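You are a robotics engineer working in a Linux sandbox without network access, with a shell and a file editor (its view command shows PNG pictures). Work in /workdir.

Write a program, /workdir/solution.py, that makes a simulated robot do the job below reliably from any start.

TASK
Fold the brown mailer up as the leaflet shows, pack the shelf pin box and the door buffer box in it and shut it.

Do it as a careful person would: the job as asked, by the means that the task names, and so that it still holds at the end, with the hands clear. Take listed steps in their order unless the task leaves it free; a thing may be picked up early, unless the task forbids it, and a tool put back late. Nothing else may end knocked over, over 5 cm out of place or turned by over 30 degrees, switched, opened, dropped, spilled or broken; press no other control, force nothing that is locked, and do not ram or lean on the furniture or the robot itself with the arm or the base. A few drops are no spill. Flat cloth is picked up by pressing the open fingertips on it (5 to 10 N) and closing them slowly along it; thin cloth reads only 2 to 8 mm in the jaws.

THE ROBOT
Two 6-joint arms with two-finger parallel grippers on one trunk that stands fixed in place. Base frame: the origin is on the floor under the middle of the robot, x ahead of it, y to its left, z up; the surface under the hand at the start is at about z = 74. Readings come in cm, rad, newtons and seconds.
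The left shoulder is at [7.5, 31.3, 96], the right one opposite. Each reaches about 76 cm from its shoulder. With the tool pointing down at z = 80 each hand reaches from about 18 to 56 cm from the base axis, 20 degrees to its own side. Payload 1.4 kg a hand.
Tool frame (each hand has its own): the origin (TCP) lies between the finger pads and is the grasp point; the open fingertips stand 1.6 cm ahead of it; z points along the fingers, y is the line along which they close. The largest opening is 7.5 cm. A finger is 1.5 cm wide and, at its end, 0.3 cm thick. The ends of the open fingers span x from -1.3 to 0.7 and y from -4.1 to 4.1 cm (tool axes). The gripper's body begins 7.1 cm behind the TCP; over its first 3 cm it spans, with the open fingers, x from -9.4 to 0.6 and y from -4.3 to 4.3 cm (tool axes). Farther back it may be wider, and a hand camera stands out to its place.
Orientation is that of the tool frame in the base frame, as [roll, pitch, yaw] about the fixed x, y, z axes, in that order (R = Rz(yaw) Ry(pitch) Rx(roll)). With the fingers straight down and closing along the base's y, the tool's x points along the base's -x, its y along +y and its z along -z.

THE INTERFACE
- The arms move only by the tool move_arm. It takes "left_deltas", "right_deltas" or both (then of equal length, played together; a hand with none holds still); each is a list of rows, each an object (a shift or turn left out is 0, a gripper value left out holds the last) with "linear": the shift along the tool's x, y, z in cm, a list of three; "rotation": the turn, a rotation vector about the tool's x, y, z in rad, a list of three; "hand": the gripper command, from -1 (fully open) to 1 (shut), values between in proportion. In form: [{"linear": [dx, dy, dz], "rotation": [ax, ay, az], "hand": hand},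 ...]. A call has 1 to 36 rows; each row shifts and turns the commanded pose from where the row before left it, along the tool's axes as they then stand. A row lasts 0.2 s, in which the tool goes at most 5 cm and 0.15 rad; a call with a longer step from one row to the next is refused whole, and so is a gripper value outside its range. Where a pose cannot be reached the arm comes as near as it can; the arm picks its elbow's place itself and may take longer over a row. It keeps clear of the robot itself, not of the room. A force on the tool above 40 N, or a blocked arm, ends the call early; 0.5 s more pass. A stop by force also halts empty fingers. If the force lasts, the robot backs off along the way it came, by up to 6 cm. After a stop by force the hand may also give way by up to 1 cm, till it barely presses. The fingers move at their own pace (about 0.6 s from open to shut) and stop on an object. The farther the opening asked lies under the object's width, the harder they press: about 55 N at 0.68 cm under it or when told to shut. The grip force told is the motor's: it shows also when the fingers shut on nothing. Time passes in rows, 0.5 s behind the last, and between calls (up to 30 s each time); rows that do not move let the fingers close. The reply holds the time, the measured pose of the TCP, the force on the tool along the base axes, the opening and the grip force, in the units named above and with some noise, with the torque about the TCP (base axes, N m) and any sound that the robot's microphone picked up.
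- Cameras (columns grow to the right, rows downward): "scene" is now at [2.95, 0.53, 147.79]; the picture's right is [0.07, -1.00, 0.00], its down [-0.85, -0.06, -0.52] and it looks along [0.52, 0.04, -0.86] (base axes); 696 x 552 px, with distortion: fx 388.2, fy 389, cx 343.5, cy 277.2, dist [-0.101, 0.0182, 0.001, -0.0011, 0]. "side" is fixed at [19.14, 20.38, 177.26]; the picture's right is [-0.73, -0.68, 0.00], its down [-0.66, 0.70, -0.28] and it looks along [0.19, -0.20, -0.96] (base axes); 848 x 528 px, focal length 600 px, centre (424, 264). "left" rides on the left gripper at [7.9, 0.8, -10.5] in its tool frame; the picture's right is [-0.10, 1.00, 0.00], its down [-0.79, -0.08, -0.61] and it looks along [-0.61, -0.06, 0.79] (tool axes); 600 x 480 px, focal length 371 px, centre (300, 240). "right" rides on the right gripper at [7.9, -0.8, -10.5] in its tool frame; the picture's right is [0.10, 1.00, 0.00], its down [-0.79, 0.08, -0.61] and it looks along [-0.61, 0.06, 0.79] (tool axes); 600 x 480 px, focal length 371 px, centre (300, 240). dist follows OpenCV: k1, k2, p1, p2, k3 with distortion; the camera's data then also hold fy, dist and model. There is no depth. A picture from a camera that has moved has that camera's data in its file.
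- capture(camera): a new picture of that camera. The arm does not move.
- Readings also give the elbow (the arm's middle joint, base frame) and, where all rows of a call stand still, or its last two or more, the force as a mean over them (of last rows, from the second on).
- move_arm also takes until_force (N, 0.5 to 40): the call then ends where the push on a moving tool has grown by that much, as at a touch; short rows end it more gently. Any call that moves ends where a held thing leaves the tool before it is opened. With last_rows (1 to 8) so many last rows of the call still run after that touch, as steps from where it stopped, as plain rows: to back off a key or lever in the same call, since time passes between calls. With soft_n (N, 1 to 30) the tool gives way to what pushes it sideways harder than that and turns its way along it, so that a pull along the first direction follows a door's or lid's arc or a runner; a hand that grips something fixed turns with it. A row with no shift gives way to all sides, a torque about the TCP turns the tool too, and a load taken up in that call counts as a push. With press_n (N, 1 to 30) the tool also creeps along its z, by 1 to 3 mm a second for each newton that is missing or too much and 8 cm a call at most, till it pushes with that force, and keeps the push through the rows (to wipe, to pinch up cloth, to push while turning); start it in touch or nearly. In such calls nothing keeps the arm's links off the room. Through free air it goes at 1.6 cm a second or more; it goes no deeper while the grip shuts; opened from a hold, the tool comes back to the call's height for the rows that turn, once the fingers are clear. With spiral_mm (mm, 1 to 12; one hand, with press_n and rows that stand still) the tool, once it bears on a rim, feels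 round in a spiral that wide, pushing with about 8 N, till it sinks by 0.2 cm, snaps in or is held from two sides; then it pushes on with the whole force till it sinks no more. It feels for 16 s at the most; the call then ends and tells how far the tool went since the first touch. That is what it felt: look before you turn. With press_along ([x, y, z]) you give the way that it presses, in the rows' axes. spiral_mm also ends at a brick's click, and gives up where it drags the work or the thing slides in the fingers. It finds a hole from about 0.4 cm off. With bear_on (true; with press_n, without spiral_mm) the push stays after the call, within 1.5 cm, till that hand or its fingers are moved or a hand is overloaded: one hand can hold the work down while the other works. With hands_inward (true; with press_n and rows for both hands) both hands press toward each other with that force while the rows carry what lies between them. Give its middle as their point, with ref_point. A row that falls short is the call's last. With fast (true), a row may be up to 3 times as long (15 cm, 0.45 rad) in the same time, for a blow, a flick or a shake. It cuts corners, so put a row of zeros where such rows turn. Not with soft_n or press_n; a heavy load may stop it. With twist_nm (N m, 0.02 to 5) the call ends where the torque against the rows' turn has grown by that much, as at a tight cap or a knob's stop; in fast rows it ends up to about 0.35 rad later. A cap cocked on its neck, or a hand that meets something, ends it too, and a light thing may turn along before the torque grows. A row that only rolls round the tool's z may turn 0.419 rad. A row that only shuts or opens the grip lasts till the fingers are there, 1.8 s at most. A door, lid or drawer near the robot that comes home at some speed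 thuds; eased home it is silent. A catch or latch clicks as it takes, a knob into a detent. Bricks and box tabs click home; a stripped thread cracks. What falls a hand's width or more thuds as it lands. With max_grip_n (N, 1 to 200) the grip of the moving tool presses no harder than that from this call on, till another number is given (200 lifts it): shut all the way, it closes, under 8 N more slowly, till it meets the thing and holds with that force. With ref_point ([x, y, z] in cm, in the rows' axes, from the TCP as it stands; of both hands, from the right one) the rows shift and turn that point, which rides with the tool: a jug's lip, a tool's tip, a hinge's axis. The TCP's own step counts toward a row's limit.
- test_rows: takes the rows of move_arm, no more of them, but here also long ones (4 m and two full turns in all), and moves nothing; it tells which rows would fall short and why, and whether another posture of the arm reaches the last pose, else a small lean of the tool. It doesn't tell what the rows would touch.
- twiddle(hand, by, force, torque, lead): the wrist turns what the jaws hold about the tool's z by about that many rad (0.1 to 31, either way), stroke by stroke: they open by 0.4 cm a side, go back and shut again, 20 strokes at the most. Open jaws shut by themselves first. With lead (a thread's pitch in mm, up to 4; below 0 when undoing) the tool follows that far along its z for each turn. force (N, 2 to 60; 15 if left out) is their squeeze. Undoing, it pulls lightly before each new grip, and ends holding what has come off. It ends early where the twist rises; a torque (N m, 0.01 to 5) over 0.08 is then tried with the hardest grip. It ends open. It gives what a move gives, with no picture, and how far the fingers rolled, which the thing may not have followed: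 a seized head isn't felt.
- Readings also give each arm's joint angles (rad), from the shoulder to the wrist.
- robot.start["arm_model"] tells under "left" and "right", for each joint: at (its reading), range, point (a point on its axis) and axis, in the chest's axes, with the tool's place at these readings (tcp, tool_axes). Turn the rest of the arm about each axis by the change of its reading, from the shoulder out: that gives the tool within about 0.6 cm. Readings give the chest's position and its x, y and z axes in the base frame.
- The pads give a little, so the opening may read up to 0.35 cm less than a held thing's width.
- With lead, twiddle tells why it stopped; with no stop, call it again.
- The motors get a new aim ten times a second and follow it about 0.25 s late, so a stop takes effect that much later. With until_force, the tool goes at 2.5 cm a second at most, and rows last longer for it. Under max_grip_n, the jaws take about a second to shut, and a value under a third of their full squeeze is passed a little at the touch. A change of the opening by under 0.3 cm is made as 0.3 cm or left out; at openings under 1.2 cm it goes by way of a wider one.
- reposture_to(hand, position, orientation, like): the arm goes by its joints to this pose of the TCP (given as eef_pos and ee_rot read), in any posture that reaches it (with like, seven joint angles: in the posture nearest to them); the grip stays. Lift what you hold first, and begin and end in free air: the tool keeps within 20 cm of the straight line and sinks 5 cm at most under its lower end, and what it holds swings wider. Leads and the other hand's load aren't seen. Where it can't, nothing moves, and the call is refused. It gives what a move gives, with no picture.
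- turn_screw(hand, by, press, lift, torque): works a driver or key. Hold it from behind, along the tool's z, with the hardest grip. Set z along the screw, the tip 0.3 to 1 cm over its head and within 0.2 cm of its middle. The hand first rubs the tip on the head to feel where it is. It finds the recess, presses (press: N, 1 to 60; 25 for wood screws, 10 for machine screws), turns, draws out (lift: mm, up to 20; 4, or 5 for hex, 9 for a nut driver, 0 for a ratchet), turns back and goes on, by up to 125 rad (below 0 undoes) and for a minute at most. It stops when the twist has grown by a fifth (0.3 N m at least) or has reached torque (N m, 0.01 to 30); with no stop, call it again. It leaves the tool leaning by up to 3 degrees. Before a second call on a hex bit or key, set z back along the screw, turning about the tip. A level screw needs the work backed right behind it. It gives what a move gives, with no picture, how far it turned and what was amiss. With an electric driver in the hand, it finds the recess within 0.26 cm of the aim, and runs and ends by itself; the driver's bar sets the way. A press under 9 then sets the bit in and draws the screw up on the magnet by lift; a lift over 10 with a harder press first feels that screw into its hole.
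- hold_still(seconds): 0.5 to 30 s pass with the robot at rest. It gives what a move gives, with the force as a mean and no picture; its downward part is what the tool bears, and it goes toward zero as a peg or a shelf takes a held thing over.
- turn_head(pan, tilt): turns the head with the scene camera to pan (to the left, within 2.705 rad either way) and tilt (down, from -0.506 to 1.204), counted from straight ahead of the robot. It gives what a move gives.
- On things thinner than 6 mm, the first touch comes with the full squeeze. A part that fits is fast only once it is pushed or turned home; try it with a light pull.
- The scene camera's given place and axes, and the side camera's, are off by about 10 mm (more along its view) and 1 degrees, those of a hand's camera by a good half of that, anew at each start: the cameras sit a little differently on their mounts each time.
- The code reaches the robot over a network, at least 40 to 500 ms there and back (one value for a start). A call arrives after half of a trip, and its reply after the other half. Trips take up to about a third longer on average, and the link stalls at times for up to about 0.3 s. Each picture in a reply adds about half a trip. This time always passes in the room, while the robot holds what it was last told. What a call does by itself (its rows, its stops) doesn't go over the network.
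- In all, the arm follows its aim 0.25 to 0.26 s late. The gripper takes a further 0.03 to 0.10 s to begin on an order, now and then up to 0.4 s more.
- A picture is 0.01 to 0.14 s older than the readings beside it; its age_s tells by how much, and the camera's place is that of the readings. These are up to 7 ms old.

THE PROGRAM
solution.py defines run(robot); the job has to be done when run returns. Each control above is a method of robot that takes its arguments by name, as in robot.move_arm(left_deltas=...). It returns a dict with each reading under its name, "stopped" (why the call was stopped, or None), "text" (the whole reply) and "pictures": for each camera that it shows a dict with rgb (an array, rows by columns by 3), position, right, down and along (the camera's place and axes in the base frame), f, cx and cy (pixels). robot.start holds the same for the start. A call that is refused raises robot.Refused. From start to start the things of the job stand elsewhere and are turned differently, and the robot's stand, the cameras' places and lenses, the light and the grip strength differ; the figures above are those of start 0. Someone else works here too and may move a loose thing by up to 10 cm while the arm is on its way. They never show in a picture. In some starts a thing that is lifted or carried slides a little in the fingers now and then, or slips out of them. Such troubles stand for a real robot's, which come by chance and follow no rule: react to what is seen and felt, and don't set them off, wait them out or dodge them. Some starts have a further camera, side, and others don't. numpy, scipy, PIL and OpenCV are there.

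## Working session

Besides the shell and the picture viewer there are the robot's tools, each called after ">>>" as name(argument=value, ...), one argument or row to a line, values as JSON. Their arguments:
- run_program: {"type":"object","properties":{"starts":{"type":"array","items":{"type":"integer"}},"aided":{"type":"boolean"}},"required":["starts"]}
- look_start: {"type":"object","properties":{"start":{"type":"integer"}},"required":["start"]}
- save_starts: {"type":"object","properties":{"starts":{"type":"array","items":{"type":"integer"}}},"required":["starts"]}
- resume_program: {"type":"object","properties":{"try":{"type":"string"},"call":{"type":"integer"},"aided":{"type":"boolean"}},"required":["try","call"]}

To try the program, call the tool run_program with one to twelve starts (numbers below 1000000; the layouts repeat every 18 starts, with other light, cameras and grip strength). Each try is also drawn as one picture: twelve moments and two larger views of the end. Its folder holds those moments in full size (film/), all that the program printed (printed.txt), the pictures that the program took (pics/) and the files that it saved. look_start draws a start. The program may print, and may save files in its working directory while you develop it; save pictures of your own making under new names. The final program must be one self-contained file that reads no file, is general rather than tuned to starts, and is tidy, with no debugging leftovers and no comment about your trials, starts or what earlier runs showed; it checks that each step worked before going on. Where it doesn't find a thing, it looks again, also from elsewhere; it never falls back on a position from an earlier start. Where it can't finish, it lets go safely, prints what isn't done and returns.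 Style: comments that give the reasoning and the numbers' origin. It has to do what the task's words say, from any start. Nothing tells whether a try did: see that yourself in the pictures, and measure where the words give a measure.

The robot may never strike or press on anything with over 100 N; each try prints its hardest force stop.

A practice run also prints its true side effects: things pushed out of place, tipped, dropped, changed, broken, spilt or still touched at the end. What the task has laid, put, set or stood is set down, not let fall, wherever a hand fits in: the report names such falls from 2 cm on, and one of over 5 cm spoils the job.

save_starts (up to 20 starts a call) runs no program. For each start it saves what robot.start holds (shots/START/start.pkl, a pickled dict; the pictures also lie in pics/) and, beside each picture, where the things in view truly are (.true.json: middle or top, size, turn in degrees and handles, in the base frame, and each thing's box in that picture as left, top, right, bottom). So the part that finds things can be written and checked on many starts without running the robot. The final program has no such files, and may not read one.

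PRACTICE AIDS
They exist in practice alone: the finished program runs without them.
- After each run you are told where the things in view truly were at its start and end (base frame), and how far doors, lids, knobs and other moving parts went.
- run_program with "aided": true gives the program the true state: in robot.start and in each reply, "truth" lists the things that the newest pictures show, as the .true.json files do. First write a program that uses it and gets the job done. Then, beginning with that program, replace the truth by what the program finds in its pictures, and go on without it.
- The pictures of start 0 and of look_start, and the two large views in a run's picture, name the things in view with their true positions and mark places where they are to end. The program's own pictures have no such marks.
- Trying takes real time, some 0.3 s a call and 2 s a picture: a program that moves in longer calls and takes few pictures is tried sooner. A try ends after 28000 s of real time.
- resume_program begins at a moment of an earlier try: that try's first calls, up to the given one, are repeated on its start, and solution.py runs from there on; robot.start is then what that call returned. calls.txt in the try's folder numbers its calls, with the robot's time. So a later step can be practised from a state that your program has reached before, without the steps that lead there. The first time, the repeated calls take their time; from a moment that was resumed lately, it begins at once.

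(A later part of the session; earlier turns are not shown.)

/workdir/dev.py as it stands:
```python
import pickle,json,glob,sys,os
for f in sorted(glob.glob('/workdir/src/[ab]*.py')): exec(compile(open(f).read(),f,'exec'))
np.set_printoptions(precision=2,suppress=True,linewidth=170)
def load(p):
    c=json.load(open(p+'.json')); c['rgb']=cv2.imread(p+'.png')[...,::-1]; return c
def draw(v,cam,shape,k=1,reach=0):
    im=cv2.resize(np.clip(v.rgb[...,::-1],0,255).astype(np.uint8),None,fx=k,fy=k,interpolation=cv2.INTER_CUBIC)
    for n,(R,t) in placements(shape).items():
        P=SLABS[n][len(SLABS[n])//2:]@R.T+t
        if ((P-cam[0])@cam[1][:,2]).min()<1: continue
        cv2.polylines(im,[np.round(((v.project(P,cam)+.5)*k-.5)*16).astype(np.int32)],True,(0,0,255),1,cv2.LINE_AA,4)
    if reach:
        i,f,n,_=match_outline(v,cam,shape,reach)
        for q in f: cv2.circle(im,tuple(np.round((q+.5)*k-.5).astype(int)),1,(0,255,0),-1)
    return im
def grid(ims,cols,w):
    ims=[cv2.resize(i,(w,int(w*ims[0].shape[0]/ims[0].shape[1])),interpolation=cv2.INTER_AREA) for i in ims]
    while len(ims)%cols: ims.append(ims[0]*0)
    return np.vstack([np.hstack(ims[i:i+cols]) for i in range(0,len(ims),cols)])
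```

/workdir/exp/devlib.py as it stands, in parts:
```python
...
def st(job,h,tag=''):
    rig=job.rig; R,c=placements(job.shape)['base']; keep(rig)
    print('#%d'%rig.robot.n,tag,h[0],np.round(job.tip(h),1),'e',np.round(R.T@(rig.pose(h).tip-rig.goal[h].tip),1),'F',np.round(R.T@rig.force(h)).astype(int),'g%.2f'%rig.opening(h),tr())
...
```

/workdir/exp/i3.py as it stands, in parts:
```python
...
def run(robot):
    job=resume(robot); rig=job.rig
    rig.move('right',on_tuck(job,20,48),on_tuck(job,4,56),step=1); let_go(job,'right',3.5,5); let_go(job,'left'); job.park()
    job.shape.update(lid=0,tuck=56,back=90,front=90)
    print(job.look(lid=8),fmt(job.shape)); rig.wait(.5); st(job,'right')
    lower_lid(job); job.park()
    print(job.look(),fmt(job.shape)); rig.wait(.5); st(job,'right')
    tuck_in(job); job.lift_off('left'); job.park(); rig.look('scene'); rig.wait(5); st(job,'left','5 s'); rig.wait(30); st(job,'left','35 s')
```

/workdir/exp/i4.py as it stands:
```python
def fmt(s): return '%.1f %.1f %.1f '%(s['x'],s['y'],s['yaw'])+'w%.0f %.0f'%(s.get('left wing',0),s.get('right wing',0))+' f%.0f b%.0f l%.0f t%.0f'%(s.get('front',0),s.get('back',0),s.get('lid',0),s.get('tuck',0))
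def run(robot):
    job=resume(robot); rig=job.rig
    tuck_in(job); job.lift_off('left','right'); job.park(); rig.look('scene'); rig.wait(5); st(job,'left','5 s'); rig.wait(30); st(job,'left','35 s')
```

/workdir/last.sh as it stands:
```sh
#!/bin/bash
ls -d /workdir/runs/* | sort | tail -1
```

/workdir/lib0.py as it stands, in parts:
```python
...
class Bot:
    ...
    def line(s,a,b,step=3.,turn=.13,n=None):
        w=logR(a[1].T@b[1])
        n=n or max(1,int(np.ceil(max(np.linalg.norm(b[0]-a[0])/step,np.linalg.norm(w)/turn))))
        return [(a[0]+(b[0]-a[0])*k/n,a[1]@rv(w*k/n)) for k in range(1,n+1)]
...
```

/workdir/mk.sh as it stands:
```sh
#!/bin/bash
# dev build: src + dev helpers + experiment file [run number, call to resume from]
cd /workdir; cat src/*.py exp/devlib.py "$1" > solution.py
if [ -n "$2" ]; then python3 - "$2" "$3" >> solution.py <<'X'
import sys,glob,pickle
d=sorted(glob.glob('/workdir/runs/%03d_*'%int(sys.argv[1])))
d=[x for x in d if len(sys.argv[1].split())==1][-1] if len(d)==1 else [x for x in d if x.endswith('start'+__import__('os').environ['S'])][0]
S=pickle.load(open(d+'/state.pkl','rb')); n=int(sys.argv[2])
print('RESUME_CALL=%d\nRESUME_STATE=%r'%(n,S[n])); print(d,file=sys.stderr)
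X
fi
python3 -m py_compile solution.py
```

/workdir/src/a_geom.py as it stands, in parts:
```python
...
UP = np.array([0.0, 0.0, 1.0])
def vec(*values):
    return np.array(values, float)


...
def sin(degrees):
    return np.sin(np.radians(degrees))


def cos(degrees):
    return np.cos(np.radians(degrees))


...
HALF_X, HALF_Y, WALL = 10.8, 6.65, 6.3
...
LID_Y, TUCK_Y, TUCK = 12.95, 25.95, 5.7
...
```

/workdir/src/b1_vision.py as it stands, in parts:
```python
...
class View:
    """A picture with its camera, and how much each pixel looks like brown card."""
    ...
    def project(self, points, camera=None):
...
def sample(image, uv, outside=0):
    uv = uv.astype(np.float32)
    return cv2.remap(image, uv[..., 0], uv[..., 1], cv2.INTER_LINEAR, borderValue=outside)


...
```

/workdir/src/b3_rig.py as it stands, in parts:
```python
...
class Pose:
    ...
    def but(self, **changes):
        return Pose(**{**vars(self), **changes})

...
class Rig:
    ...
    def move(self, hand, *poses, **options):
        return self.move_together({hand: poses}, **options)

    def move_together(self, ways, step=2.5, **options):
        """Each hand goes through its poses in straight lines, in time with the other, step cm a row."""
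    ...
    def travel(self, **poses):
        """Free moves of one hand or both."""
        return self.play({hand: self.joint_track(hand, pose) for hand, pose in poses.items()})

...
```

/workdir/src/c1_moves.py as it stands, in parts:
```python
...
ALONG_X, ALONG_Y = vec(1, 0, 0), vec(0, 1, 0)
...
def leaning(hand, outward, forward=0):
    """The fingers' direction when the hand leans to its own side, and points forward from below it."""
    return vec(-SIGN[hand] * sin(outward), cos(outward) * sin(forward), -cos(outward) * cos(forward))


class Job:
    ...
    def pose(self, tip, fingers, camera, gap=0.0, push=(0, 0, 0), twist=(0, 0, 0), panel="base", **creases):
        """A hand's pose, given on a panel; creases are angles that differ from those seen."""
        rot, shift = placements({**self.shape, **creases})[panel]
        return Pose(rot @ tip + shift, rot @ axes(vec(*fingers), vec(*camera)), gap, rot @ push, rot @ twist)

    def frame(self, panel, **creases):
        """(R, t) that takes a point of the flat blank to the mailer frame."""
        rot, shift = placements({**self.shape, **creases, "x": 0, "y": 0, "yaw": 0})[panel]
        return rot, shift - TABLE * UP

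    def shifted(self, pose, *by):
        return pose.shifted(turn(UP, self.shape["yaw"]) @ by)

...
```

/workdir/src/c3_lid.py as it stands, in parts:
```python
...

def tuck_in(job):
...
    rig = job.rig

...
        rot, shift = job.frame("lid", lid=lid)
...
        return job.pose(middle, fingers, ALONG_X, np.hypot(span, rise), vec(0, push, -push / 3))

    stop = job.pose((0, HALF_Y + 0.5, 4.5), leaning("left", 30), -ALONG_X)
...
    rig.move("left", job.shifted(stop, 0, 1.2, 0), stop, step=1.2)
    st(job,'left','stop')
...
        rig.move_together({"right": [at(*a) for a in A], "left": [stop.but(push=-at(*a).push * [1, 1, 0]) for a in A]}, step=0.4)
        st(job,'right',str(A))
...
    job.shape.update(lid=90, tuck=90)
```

```bash
cd /workdir && cat $(./last.sh)/log.txt | cut -c1-220
```

```text
#363 stop l [0.  7.2 4.4] e [ 0.   0.  -0.1] F [2 6 0] g0.00 T 42.1 -0.4 -89.0 w94 94 f89 b91 l48 t58
#364 ((15.8, 29), (14.5, 23, 2)) r [-0.  -7.2 12.2] e [-0.  -0.5  0.2] F [ 0 -2  3] g0.00 T 42.2 -0.4 -89.0 w94 94 f89 b91 l54 t74
#365 ((13.5, 20, 5),) r [ 0.2 -6.3 11.1] e [ 0.2 -0.3  0.1] F [ 1 -5  4] g0.00 T 42.2 -0.4 -88.0 w94 94 f89 b91 l55 t97
#366 ((12.7, 19, 8),) r [ 0.5 -5.4 10.6] e [ 0.5 -0.1  0.2] F [ 4 -8  2] g0.00 T 41.9 -0.6 -86.0 w94 94 f89 b91 l54 t118
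#367 ((12.6, 12, 8),) r [ 0.3 -5.1  9.7] e [0.3 0.6 0.7] F [ 1 -4  4] g0.00 T 41.9 -0.6 -86.0 w94 94 f89 b91 l54 t124
#368 ((12.7, 6, 6),) r [ 0.1 -5.3  8.4] e [0.1 0.7 0.8] F [ 1 -2  3] g0.00 T 41.6 -0.7 -85.0 w94 94 f89 b91 l50 t122
#369 off r [-0.3 -9.3 13.5] e [-0.3 -0.5 -0. ] F [ 0  1 -2] g0.00 T 42.1 -0.7 -85.0 w94 94 f89 b91 l48 t70
#372 home l [ 0.  -3.2  7. ] e [0.  0.1 0.4] F [ 1  1 17] g0.00 T 40.3 -0.7 -83.0 w93 94 f91 b91 l87 t52
#376 5 s l [-46.5 -17.9  25.9] e [ 0.   0.  -0.1] F [-2  2  1] g7.45 T 39.5 -0.7 -83.0 w93 94 f91 b91 l50 t55
#377 35 s l [-46.5 -17.9  25.9] e [ 0.   0.  -0.1] F [-2  2  1] g7.45 T 39.5 -0.7 -83.0 w93 94 f91 b91 l50 t55
```

```bash
cd /workdir && python3 - <<'X'
s=open('src/c3_lid.py').read()
s=s[:s.index('def tuck_in(')]
s+='''def tuck_in(job):
    """One hand backs the box. Of the other, one finger bears on the lid and one bends the tuck inside the front wall."""
    rig = job.rig

    def at(lid, tuck, depth, push=0):
        rot, shift = job.frame("lid", lid=lid)
        rear = rot @ vec(0, TUCK_Y - 3, 0) + shift
        rot, shift = job.frame("tuck", lid=lid, tuck=tuck)
        front = rot @ vec(0, TUCK_Y + depth, 0) + shift
        _, span, rise = rear - front
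        forward = max(np.degrees(np.arctan2(rise, span)), 0)
        across = vec(0, cos(forward), sin(forward))
        fingers = vec(0, sin(forward), -cos(forward)) * cos(28) - ALONG_X * sin(28)
        middle = (front + rear) / 2 + UP * max(-rise, 0) / 2
        return job.pose(middle, fingers, np.cross(across, fingers) * -1, np.hypot(span, rise), vec(0, push, -push / 3))

    stop = job.pose((0, HALF_Y + 0.5, 4.5), leaning("left", 30), -ALONG_X)
    rig.travel(left=job.shifted(stop, 0, 1.2, 10), right=at(40, 57, 3.5).shifted(3 * UP))
    rig.move("left", job.shifted(stop, 0, 1.2, 0), stop, step=1.2)
    st(job,'left','stop')
    for A in (((40,57,3.5),(59,62,3.7)),((59,80,3.8,2.5),(59,97,3.8,4.5)),((59,112,3.8,6.5),),((66,110,3.4,6.5),),((74,105,2.6,5),)):
        rig.move_together({"right": [at(*a) for a in A], "left": [stop.but(push=-at(*a).push * [1, 1, 0]) for a in A]}, step=0.4)
        st(job,'right',str(A))
    rig.move_together({"right": [at(75, 70, 2.6), at(76, 20, 2.6)], "left": [stop, job.shifted(stop, 0, 1, 0)]}, step=0.7)
    st(job,'right','open')
    rig.move("right", at(90, 0, 2.6), at(90, 0, 2.6).but(push=-10 * UP), step=0.4)
    st(job,'right','home')
    job.shape.update(lid=90, tuck=90)
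'''
open('src/c3_lid.py','w').write(s)
X
sed -i "s/job.lift_off('left')/job.lift_off('left','right')/" exp/i4.py; sed -i 's/np.cross(across, fingers) \* -1/ALONG_X/' src/c3_lid.py; sed -i '/across = vec(0, cos(forward), sin(forward))/d' src/c3_lid.py
./mk.sh exp/i4.py 46 361 && python3 dry.py | grep -E "marg|plat|hands|dry|Trou"
```

```text
tuck_in:992<run:1080 n=16 marg 5.7 lj4 | hands 1.4 
tuck_in:993<run:1080 n=11 fing 0.0 l/lid | hands 1.6 
tuck_in:996<run:1080 n=21 fing 0.0 l/lid | hands 2.1 
tuck_in:996<run:1080 n=24 fing 0.0 l/lid | hands 3.9 
park:653<run:1080 n=16 marg 4.3 lj4
dry ok, about 35 s/workdir/runs/046_start4
```

```bash
cd /workdir && python3 - <<'X'
s=open('src/c3_lid.py').read()
s=s.replace('''    rig.travel(left=job.shifted(stop, 0, 1.2, 10), right=at(40, 57, 3.5).shifted(3 * UP))
''','''    rig.travel(right=at(40, 57, 3.5).shifted(3 * UP))
    rig.move("right", at(40, 57, 3.5), at(59, 62, 3.7), step=0.6)
    st(job,'right','59')
    rig.travel(left=job.shifted(stop, -3, 1.2, 10))
''').replace("(((40,57,3.5),(59,62,3.7)),((59,80","(((59,80")
open('src/c3_lid.py','w').write(s)
X
./mk.sh exp/i4.py 46 361 && python3 dry.py | grep -E "marg|plat|hands|dry|Trou"
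```

```text
tuck_in:995<run:1083 n=15 marg 5.9 lj4
tuck_in:996<run:1083 n=11 fing 0.0 l/lid | hands 3.8 
tuck_in:999<run:1083 n=24 fing 0.0 l/lid | hands 3.9 
park:653<run:1083 n=16 marg 4.3 lj4
dry ok, about 37 s/workdir/runs/046_start4
```

>>> resume_program(
  try="046_start4",
  call=361,
  aided=true,
)

```text
start 4: the program ran to its end; ended at 1192 s after 15 calls; force stops 0; side effects: none; picture: runs/048_start4/film.png
truly, at the start (base frame, cm): brown mailer middle [30.3, -1.3, 74.1], turned -91.0 degrees; shelf pin box middle [39.8, 30.0, 74.9], turned -76.0 degrees; brown mailer inside top [30.7, -1.3, 74.3], turned -91.0 degrees; door buffer box middle [21.1, -36.4, 74.9], turned 23.0 degrees; brown mailer left outer wall middle [30.6, 12.7, 74.1], turned to 0.0 degrees (shut 90.0, open 0.0); brown mailer right outer wall middle [29.9, -15.3, 74.1], turned to 0.0 degrees (shut 90.0, open 0.0); brown mailer left wall top middle [30.7, 16.2, 74.1], turned to 0.0 degrees (shut 90.0, open 0.0); brown mailer right wall top middle [29.8, -18.8, 74.1], turned to 0.0 degrees (shut 90.0, open 0.0); brown mailer left inner wall middle [30.8, 19.6, 74.1], turned to 0.0 degrees (shut 90.0, open 0.0); brown mailer right back ear middle [39.6, -15.0, 74.1], turned to 0.0 degrees (shut 90.0, open 0.0); brown mailer left back ear middle [40.3, 12.0, 74.1], turned to 0.0 degrees (shut 90.0, open 0.0); brown mailer right inner wall middle [29.7, -22.2, 74.1], turned to 0.0 degrees (shut 90.0, open 0.0); brown mailer left front ear middle [20.9, 12.4, 74.1], turned to -0.0 degrees (shut 90.0, open 0.0); brown mailer right front ear middle [20.3, -14.5, 74.1], turned to -0.0 degrees (shut 90.0, open 0.0); brown mailer back wall middle [40.1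, -1.5, 74.1], turned to -0.0 degrees (shut 90.0, open 0.0); brown mailer front wall middle [20.5, -1.0, 74.1], turned to 0.0 degrees (shut 90.0, open 0.0)
truly, at the end (base frame, cm): brown mailer middle [41.7, -0.4, 74.1], turned -86.0 degrees; shelf pin box middle [39.8, 30.0, 74.9], turned -76.0 degrees; door buffer box middle [21.1, -36.4, 74.9], turned 23.0 degrees
truly, parts that move: brown mailer left outer wall turns from 90 (shut) to 0 (open) degrees: 0 at the start, 0 to 89.6 on the way, 89.6 at the end; brown mailer right outer wall turns from 90 (shut) to 0 (open) degrees: 0 at the start, 0 to 89.6 on the way, 89.6 at the end; brown mailer left wall top turns from 90 (shut) to 0 (open) degrees: 0 at the start, 0 to 81 on the way, 81 at the end; brown mailer right wall top turns from 90 (shut) to 0 (open) degrees: 0 at the start, 0 to 82.5 on the way, 82.5 at the end; brown mailer left inner wall turns from 90 (shut) to 0 (open) degrees: 0 at the start, 0 to 98.3 on the way, 98.3 at the end; brown mailer right back ear turns from 90 (shut) to 0 (open) degrees: 0 at the start, 0 to 0 on the way, 0 at the end; brown mailer left back ear turns from 90 (shut) to 0 (open) degrees: 0 at the start, 0 to 0 on the way, 0 at the end; brown mailer right inner wall turns from 90 (shut) to 0 (open) degrees: 0 at the start, 0 to 96.8 on the way, 96.8 at the end
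```

```bash
cd /workdir && cat $(./last.sh)/log.txt | cut -c1-220
```

```text
#363 59 r [-0.  -5.1 11.6] e [-0.  -0.3  0. ] F [-3  5  0] g5.89 T 42.3 -0.3 -89.0 w94 94 f89 b91 l60 t58
#365 stop l [-0.   7.5  4.4] e [-0.   0.3 -0.1] F [ 3  7 -1] g0.00 T 42.3 -0.3 -89.0 w94 94 f89 b91 l60 t58
#366 ((59, 80, 3.8, 2.5), (59, 97, 3.8, 4.5)) r [ 0.3 -4.6 10.6] e [ 0.3 -0.6 -0.1] F [-2 -1  1] g4.77 T 42.1 -0.3 -87.0 w94 94 f89 b91 l62 t94
#367 ((59, 112, 3.8, 6.5),) r [ 0.5 -4.  10.5] e [ 0.5 -0.5 -0.1] F [ 0 -3  2] g4.24 T 42.1 -0.4 -86.0 w94 94 f89 b91 l62 t113
#368 ((66, 110, 3.4, 6.5),) r [ 0.6 -4.3  9.5] e [ 0.6 -0.3 -0. ] F [ 1 -4  3] g3.98 T 42.1 -0.4 -86.0 w94 94 f89 b91 l66 t115
#369 ((74, 105, 2.6, 5),) r [ 0.6 -4.3  8.7] e [0.6 0.2 0.3] F [ 4 -8  3] g3.72 T 42.0 -0.4 -85.0 w94 94 f89 b91 l70 t118
#370 open r [-0.2 -5.9  9.8] e [-0.2 -0.1  0.3] F [ 2 -4  1] g5.61 T 41.8 -0.3 -86.0 w94 94 f89 b91 l70 t102
#371 home r [-0.1 -6.5  6.5] e [-0.1 -0.3 -0.1] F [-1  1  7] g5.61 T 41.7 -0.4 -86.0 w94 94 f89 b91 l91 t89
#375 5 s l [-46.7 -18.   26. ] e [-0.1 -0.1 -0. ] F [-1  1  1] g7.48 T 41.7 -0.4 -86.0 w94 94 f89 b91 l91 t89
#376 35 s l [-46.7 -18.   26. ] e [-0.1 -0.1 -0. ] F [-1  1  0] g7.48 T 41.7 -0.4 -86.0 w94 94 f89 b91 l91 t89
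```

```bash
cd /workdir
sed -i 's/((66,110,3.4,6.5),),((74,105,2.6,5),)/((66,110,3.4,5.5),),((74,105,2.6,3.5),)/' src/c3_lid.py
for r in 030 031 032 033 034 035; do echo == $r; grep -v TEXT runs/$r*/log.txt | cut -c1-150 | head -32; done 2>/dev/null | cut -c1-140 | head -130
```

```text
== 030
#59 free r [17.   8.7 12.5] e [-0.4 -0.  -0. ] F [ 1  7 -1] g4.97 T 38.4 -0.1 -97.0 back=81 lid=-40 rbe=-35 rw=22 lbe=-35
0.847571189279732 37.5 0.3 -96.4 back=83 lid=-49 rbe=-34 rw=14 lbe=-34 T 38.4 -0.1 -97.0 back=81 lid=-40 rbe=-35 rw=22 lbe=-35
#62  r [ 47.8 -10.3  26.2] e [ 0.  -0.1  0.2] F [1 2 2] g7.48 T 38.4 -0.1 -97.0 back=81 lid=-40 rbe=-35 rw=22 lbe=-35
#65 down 0.34 r [  5.9 -10.1   0.2] e [-0.1 -0.3  0. ] F [ 2 -1  9] g7.46 T 38.4 -0.1 -97.0 back=81 lid=-40 rbe=-35 rw=22 lbe=-35
#67 shut r [ 6.2 -9.8  0.1] e [ 0.2 -0.3 -0.1] F [-3  0 22] g6.89 T 38.3 -0.1 -97.0 back=82 lid=-40 rbe=-35 rw=22 lbe=-35
#68 lean 0 r [ 6.  -9.8  0.4] e [-0.  -0.3  0. ] F [-2  1 16] g6.87 T 38.3 -0.1 -97.0 front=3 back=82 lid=-40 rbe=-35 rw=22 lbe=-35
#69 lean 5 r [ 6.1 -9.7  0.5] e [ 0.1 -0.2 -0.1] F [ 1 -3 15] g6.86 T 38.3 -0.1 -97.0 front=8 back=82 lid=-40 rbe=-35 rw=22 lbe=-35
#70 lean 12 r [  6.  -10.1   0.9] e [ 0.  -0.6 -0.2] F [-4  1 12] g5.80 T 38.3 -0.1 -97.0 back=82 lid=-40 rbe=-35 rw=22 lbe=-35
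#71 lean 25 r [ 5.5 -8.4  0.7] e [-0.5  0.8 -1.3] F [ 3 -4  3] g1.40 T 38.3 -0.2 -98.0 back=81 lid=-41 rbe=-33 rw=22 lbe=-35
#75 False r [ 5.9 -9.4 10.9] e [-0.1 -0.3 -0. ] F [ 0  0 -2] g7.48 T 39.2 -0.4 -97.0 back=80 lid=-42 rbe=-30 rw=22 lbe=-30
== 031
#65 down 0.27 r [  5.8 -10.1   0.1] e [-0.2 -0.3 -0. ] F [ 0 -1  8] g7.46 T 38.4 -0.1 -97.0 back=81 lid=-40 rbe=-35 rw=22 lbe=-35
#67 shut r [ 6.1 -9.8 -0. ] e [ 0.1 -0.3 -0.1] F [ 0 -1 29] g6.80 T 38.3 -0.1 -97.0 back=82 lid=-40 rbe=-35 rw=22 lbe=-35
#68 lean 14 r [ 5.7 -9.3  0.8] e [-0.3  0.  -0.4] F [ 0  1 16] g4.44 T 38.3 0.0 -97.0 back=82 lid=-41 rbe=-35 rw=22 lbe=-35
#70 False r [ 5.9 -9.6 10.1] e [-0.1 -0.3 -0.1] F [ 0  0 -1] g7.50 T 38.4 -0.1 -97.0 back=81 lid=-41 rbe=-33 rw=22 lbe=-33
#75 down 0.32 r [  5.8 -10.1   0.2] e [-0.2 -0.3  0. ] F [-1 -2  8] g7.50 T 38.4 -0.1 -97.0 back=81 lid=-41 rbe=-33 rw=22 lbe=-33
#77 shut r [  6.3 -10.2  -0.2] e [ 0.3 -0.7 -0.4] F [ 0 -1 30] g5.87 T 38.4 -0.1 -97.0 back=80 lid=-42 rbe=-33 rw=22 lbe=-33
#78 lean 14 r [  6.  -10.2   1.2] e [-0.  -1.3  0.1] F [-1 -5 24] g5.66 T 38.4 -0.1 -97.0 front=19 back=81 lid=-42 rbe=-33 rw=22 lbe=-33
#79 lean 45 r [ 5.6 -7.   0.4] e [-0.4  1.  -2.2] F [ 4 -8 12] g0.00 T 39.3 0.3 -96.0 front=2 back=71 lid=-46 rbe=-31 rw=22 lbe=-33 tilt2 z7
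== 032
#26 down 0.21 r [12.3 19.9  0. ] e [-0.1 -0.1 -0.1] F [-1  1 14] g7.49 T 30.3 -1.3 -91.0 
#28 shut r [11.9 19.4 -0.5] e [ 0.  -0.6 -0.5] F [ 1  2 28] g6.40 T 30.3 -1.4 -92.0 
#29 lean 5 r [11.8 19.7  0.3] e [-0.  -0.3 -0.2] F [ 1  0 24] g6.37 T 30.3 -1.4 -92.0 rw=9
#30 lean 12 r [11.7 19.7  0.7] e [-0.  -0.3 -0.2] F [ 1  1 24] g6.31 T 30.3 -1.4 -92.0 rw=17
#31 lean 22 r [12.2 19.9  1.3] e [ 0.6 -0.1 -0.2] F [ 1 -1 20] g5.05 T 30.3 -1.4 -92.0 rw=27
#32 lean 40 r [11.3 20.7  1.9] e [ 0.3  0.7 -0.6] F [ 7 -5 24] g4.89 T 30.6 -1.2 -91.0 rw=43
== 033
#26 down 0.43 l [-12.4  19.9   0.3] e [ 0.  -0.1  0.1] F [ 2  3 15] g7.49 T 30.3 -1.3 -91.0 
#28 shut l [-12.   19.6  -0. ] e [-0.1 -0.4 -0.3] F [ 0  1 27] g6.24 T 30.3 -1.2 -91.0 
#29 lean 8 l [-11.8  19.8   0.8] e [-0.1 -0.2 -0.1] F [-2 -3 18] g6.19 T 30.3 -1.2 -91.0 lw=12
#30 lean 14 l [-11.7  19.9   1.2] e [-0.  -0.1 -0.1] F [-2 -3 19] g6.15 T 30.3 -1.2 -91.0 lw=19
#31 lean 22 l [-12.2  19.9   1.5] e [-0.7 -0.1 -0.2] F [ 2  4 17] g5.01 T 30.3 -1.2 -91.0 lw=26
#32 True l [-12.4  19.9   6.6] e [-0.  -0.1 -0.2] F [ 3  7 -1] g7.50 T 30.1 -1.4 -92.0 lw=8
#37 down 0.20 r [13.5  9.1  0. ] e [-0.  -0.2 -0.1] F [-1  3 10] g7.49 T 30.1 -1.4 -92.0 lw=8
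#39 shut r [13.1  8.9  0. ] e [-0.1 -0.4 -0. ] F [ 2 -2 20] g6.90 T 30.1 -1.5 -92.0 lw=8
#40 lean 8 r [13.3  9.   0.6] e [ 0.  -0.3 -0.1] F [ 2 -2 14] g6.59 T 30.1 -1.5 -92.0 rbe=11 lw=8
#41 lean 14 r [13.3  9.   1. ] e [ 0.2 -0.3 -0.1] F [ 1 -2 13] g6.57 T 30.1 -1.5 -92.0 rbe=18 lw=8
#42 lean 22 r [12.8  9.2  1. ] e [-0.2 -0.1 -0.6] F [ 1 -3  4] g3.86 T 30.2 -1.6 -92.0 rbe=3 lw=8
#43 False r [13.6  9.2  6.4] e [ 0.1 -0.1 -0.1] F [-2  5 -1] g7.50 T 30.2 -0.9 -91.0 rbe=4 lw=8
#48 down 0.28 l [-20.9  -0.    0.1] e [-0.1 -0.  -0. ] F [-2 -2 10] g7.50 T 30.2 -0.9 -91.0 rbe=4 lw=8
#50 shut l [-20.5  -0.5  -0. ] e [-0.1 -0.5 -0.2] F [-3  2 28] g6.62 T 30.2 -0.8 -91.0 rbe=4 lw=8
#51 lean 8 l [-20.5  -0.1   0.7] e [-0.1 -0.1 -0.1] F [-1 -1 20] g6.59 T 30.2 -0.8 -91.0 rbe=4 lr=6 li=6 lw=8
#52 lean 14 l [-20.5  -0.1   1.1] e [-0.2 -0.1 -0.1] F [-2 -1 20] g6.57 T 30.2 -0.8 -91.0 rbe=4 lr=9 li=9 lw=8
#53 lean 22 l [-20.5  -0.1   1.6] e [-0.3 -0.1 -0. ] F [ 0  1 18] g6.31 T 30.2 -0.8 -91.0 rbe=4 lr=11 li=15 lw=8
#54 True l [-20.8  -0.1   6.4] e [-0.  -0.1 -0.3] F [ 0  2 -1] g7.49 T 30.2 -1.0 -91.0 rbe=4 lw=8
#59 down 0.25 r [20.9 -0.1  0.1] e [ 0.  -0.1 -0.1] F [ 0  0 10] g7.49 T 30.2 -1.0 -91.0 rbe=4 lw=8
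#61 shut r [20.4 -0.2  0.1] e [-0.  -0.2 -0. ] F [ 3  2 26] g6.87 T 30.2 -1.1 -91.0 rbe=4 lw=8
#62 lean 8 r [20.5 -0.1  0.7] e [-0.  -0.1 -0.1] F [ 1 -1 17] g6.85 T 30.2 -1.1 -91.0 rbe=4 rr=6 ri=6 lw=8
#63 lean 14 r [20.4 -0.2  1. ] e [ 0.  -0.2 -0.1] F [ 2 -1 18] g6.80 T 30.2 -1.1 -91.0 rbe=4 rr=9 ri=9 lw=8
#64 lean 22 r [20.3 -0.1  1.6] e [ 0.1 -0.1 -0.1] F [ 2 -1 15] g6.76 T 30.2 -1.1 -91.0 rbe=4 rr=13 ri=13 lw=8
#65 True r [21.   0.   6.4] e [ 0.2  0.  -0.2] F [-2  3 -1] g7.50 T 30.2 -1.0 -91.0 rbe=4 lw=8
#70 down 0.33 r [12.3 19.8  0.2] e [-0.1 -0.2  0. ] F [ 0 -1 11] g7.48 T 30.2 -1.0 -91.0 rbe=4 lw=8
#72 shut r [12.  19.4 -0.1] e [ 0.2 -0.6 -0.3] F [ 1 -1 25] g6.97 T 30.2 -1.1 -91.0 rbe=4 lw=8
#73 lean 8 r [11.8 19.8  0.6] e [-0.3 -0.2 -0.3] F [-1  2 17] g6.33 T 30.2 -1.1 -91.0 rbe=4 rw=11 lw=8
#74 lean 14 r [11.7 19.7  0.9] e [-0.3 -0.3 -0.4] F [ 1 -2 16] g6.29 T 30.2 -1.1 -91.0 rbe=4 rw=18 lw=8
#75 lean 22 r [11.4 19.8  1.1] e [-0.5 -0.2 -0.6] F [ 0  1 12] g4.49 T 30.2 -1.1 -91.0 rbe=4 rw=4 lw=8
#76 True r [12.6 19.6  6.3] e [ 0.2 -0.4 -0.4] F [-3  6 -1] g7.46 T 30.2 -1.1 -91.0 rbe=4 rw=4 lw=8
== 034
#26 down 0.23 r [13.7  9.3  0.1] e [ 0.1 -0.  -0.1] F [-2  3 11] g7.49 T 30.3 -1.3 -91.0 
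    z [-0.04  0.09 -1.  ] outer [17.41  9.24 -0.08] 0.0
#29 shut r [13.2  9.1 -0. ] e [-0.  -0.2 -0.1] F [ 0  2 21] g6.79 T 30.3 -1.4 -91.0 
    z [-0.04  0.08 -1.  ] outer [16.6   9.14 -0.18] 0.0
#31 lean 0 r [13.2  9.2  0.2] e [ 0.  -0.1 -0. ] F [ 2 -2 13] g6.78 T 30.3 -1.4 -91.0 rbe=3
    z [ 0.    0.09 -1.  ] outer [16.61  9.23  0.21] 3.0
#33 lean 4 r [13.2  9.2  0.4] e [ 0.  -0.1 -0.1] F [ 1  0 13] g6.76 T 30.3 -1.4 -91.0 rbe=7
    z [ 0.07  0.08 -0.99] outer [16.58  9.22  0.67] 7.2
#35 lean 8 r [13.2  9.2  0.6] e [ 0.1 -0.1 -0.1] F [ 3 -1 12] g6.73 T 30.3 -1.4 -91.0 rbe=11
    z [ 0.13  0.09 -0.99] outer [16.57  9.17  1.05] 11.4
#37 lean 11 r [13.1  9.2  0.8] e [ 0.  -0.1 -0.1] F [ 3 -1 12] g6.72 T 30.3 -1.4 -91.0 rbe=15
    z [ 0.19  0.09 -0.98] outer [16.44  9.24  1.47] 14.9
#39 lean 14 r [13.1  9.2  0.9] e [ 0.  -0.1 -0.3] F [0 0 9] g5.33 T 30.3 -1.4 -91.0 rbe=2
    z [ 0.24  0.09 -0.97] outer [15.72  9.22  1.49] 2.2
#41 lean 17 r [12.7  9.3  0.5] e [-0.3  0.  -0.8] F [ 3 -3  2] g1.06 T 30.4 -2.1 -92.0 rbe=2
    z [ 0.28  0.09 -0.96] outer [13.25  9.33  0.61] 2.3
== 035
36.8 -0.9 -91.1 
0.44364937388193204 37.6 0.4 -95.9  T 38.6 -0.1 -96.0 back=84 lid=-39 rbe=-35 rw=13 lbe=-35 tilt3 z74.7
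#61 hold l [-6.  -8.9  0.4] e [-0.  -0.1  0.1] F [ 0 -1 26] g0.00 T 38.5 -0.1 -96.0 front=4 back=83 lid=-39 rbe=-35 rw=13 lbe=-35 tilt4 z74.
#62 lift 10 r [13.3  8.4 15.5] e [ 0.1 -0.  -0.3] F [ 1  7 -2] g0.21 T 38.4 -0.1 -96.0 front=13 back=85 lid=-40 rbe=-35 rw=12 lbe=-35 lo=2 t
#63 lift 25 r [13.3  4.  19.1] e [ 0.1  0.2 -0.2] F [ 0  7 -1] g0.21 T 37.8 0.0 -96.0 front=28 back=84 lid=-40 rbe=-35 rw=12 lbe=-35 lo=4 ti
#64 lift 42 r [13.7 -1.5 21.2] e [ 0.5  0.7 -0.3] F [ 0  8 -2] g0.21 T 36.4 -0.4 -100.0 front=38 back=80 lid=-28 rbe=-35 rw=10 lbe=-35 lo=7 
#65 down r [13.4 10.9 13.1] e [ 0.2 -0.   0.1] F [ 1 -8  0] g0.21 T 38.5 -0.2 -97.0 front=5 back=80 lid=-38 rbe=-35 rw=13 lbe=-35 tilt5 z74.
0.4671280276816609 37.6 -0.0 -96.3 front=2
#69  r [ 47.2 -10.5  26.1] e [-0.2 -0.   0.1] F [1 3 2] g7.50 T 38.5 -0.2 -97.0 front=12 back=72 lid=-43 rbe=-35 rw=20 lbe=-35 tilt2 z74.4
```

```bash
cd /workdir && ls shots | tr '\n' ' '; python3 - <<'X'
from dev import *
ims=[]
for s in range(18):
    f=sorted(glob.glob(f'shots/{s}/pics/*scene.png'))[0]; v=View(load(f[:-4]))
    g=np.stack(np.meshgrid(np.arange(95,5,-.4),np.arange(62,-62,-.4),[74.],indexing='ij'),-1)[:,:,0]
    im=np.clip(sample(v.rgb,v.project(g)),0,255).astype(np.uint8)[...,::-1].copy()
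    for x in (20,40,60,80): cv2.line(im,(0,int((95-x)/.4)),(8,int((95-x)/.4)),(0,0,255)); cv2.line(im,(150,int((95-x)/.4)),(160,int((95-x)/.4)),(0,0,255))
    cv2.putText(im,str(s),(12,18),0,.6,(0,255,255),2); ims.append(im)
cv2.imwrite('v/a.png',grid(ims,5,310))
X
```

```text
0 1 10 11 12 13 14 15 16 17 2 3 4 5 6 7 8 9 
```

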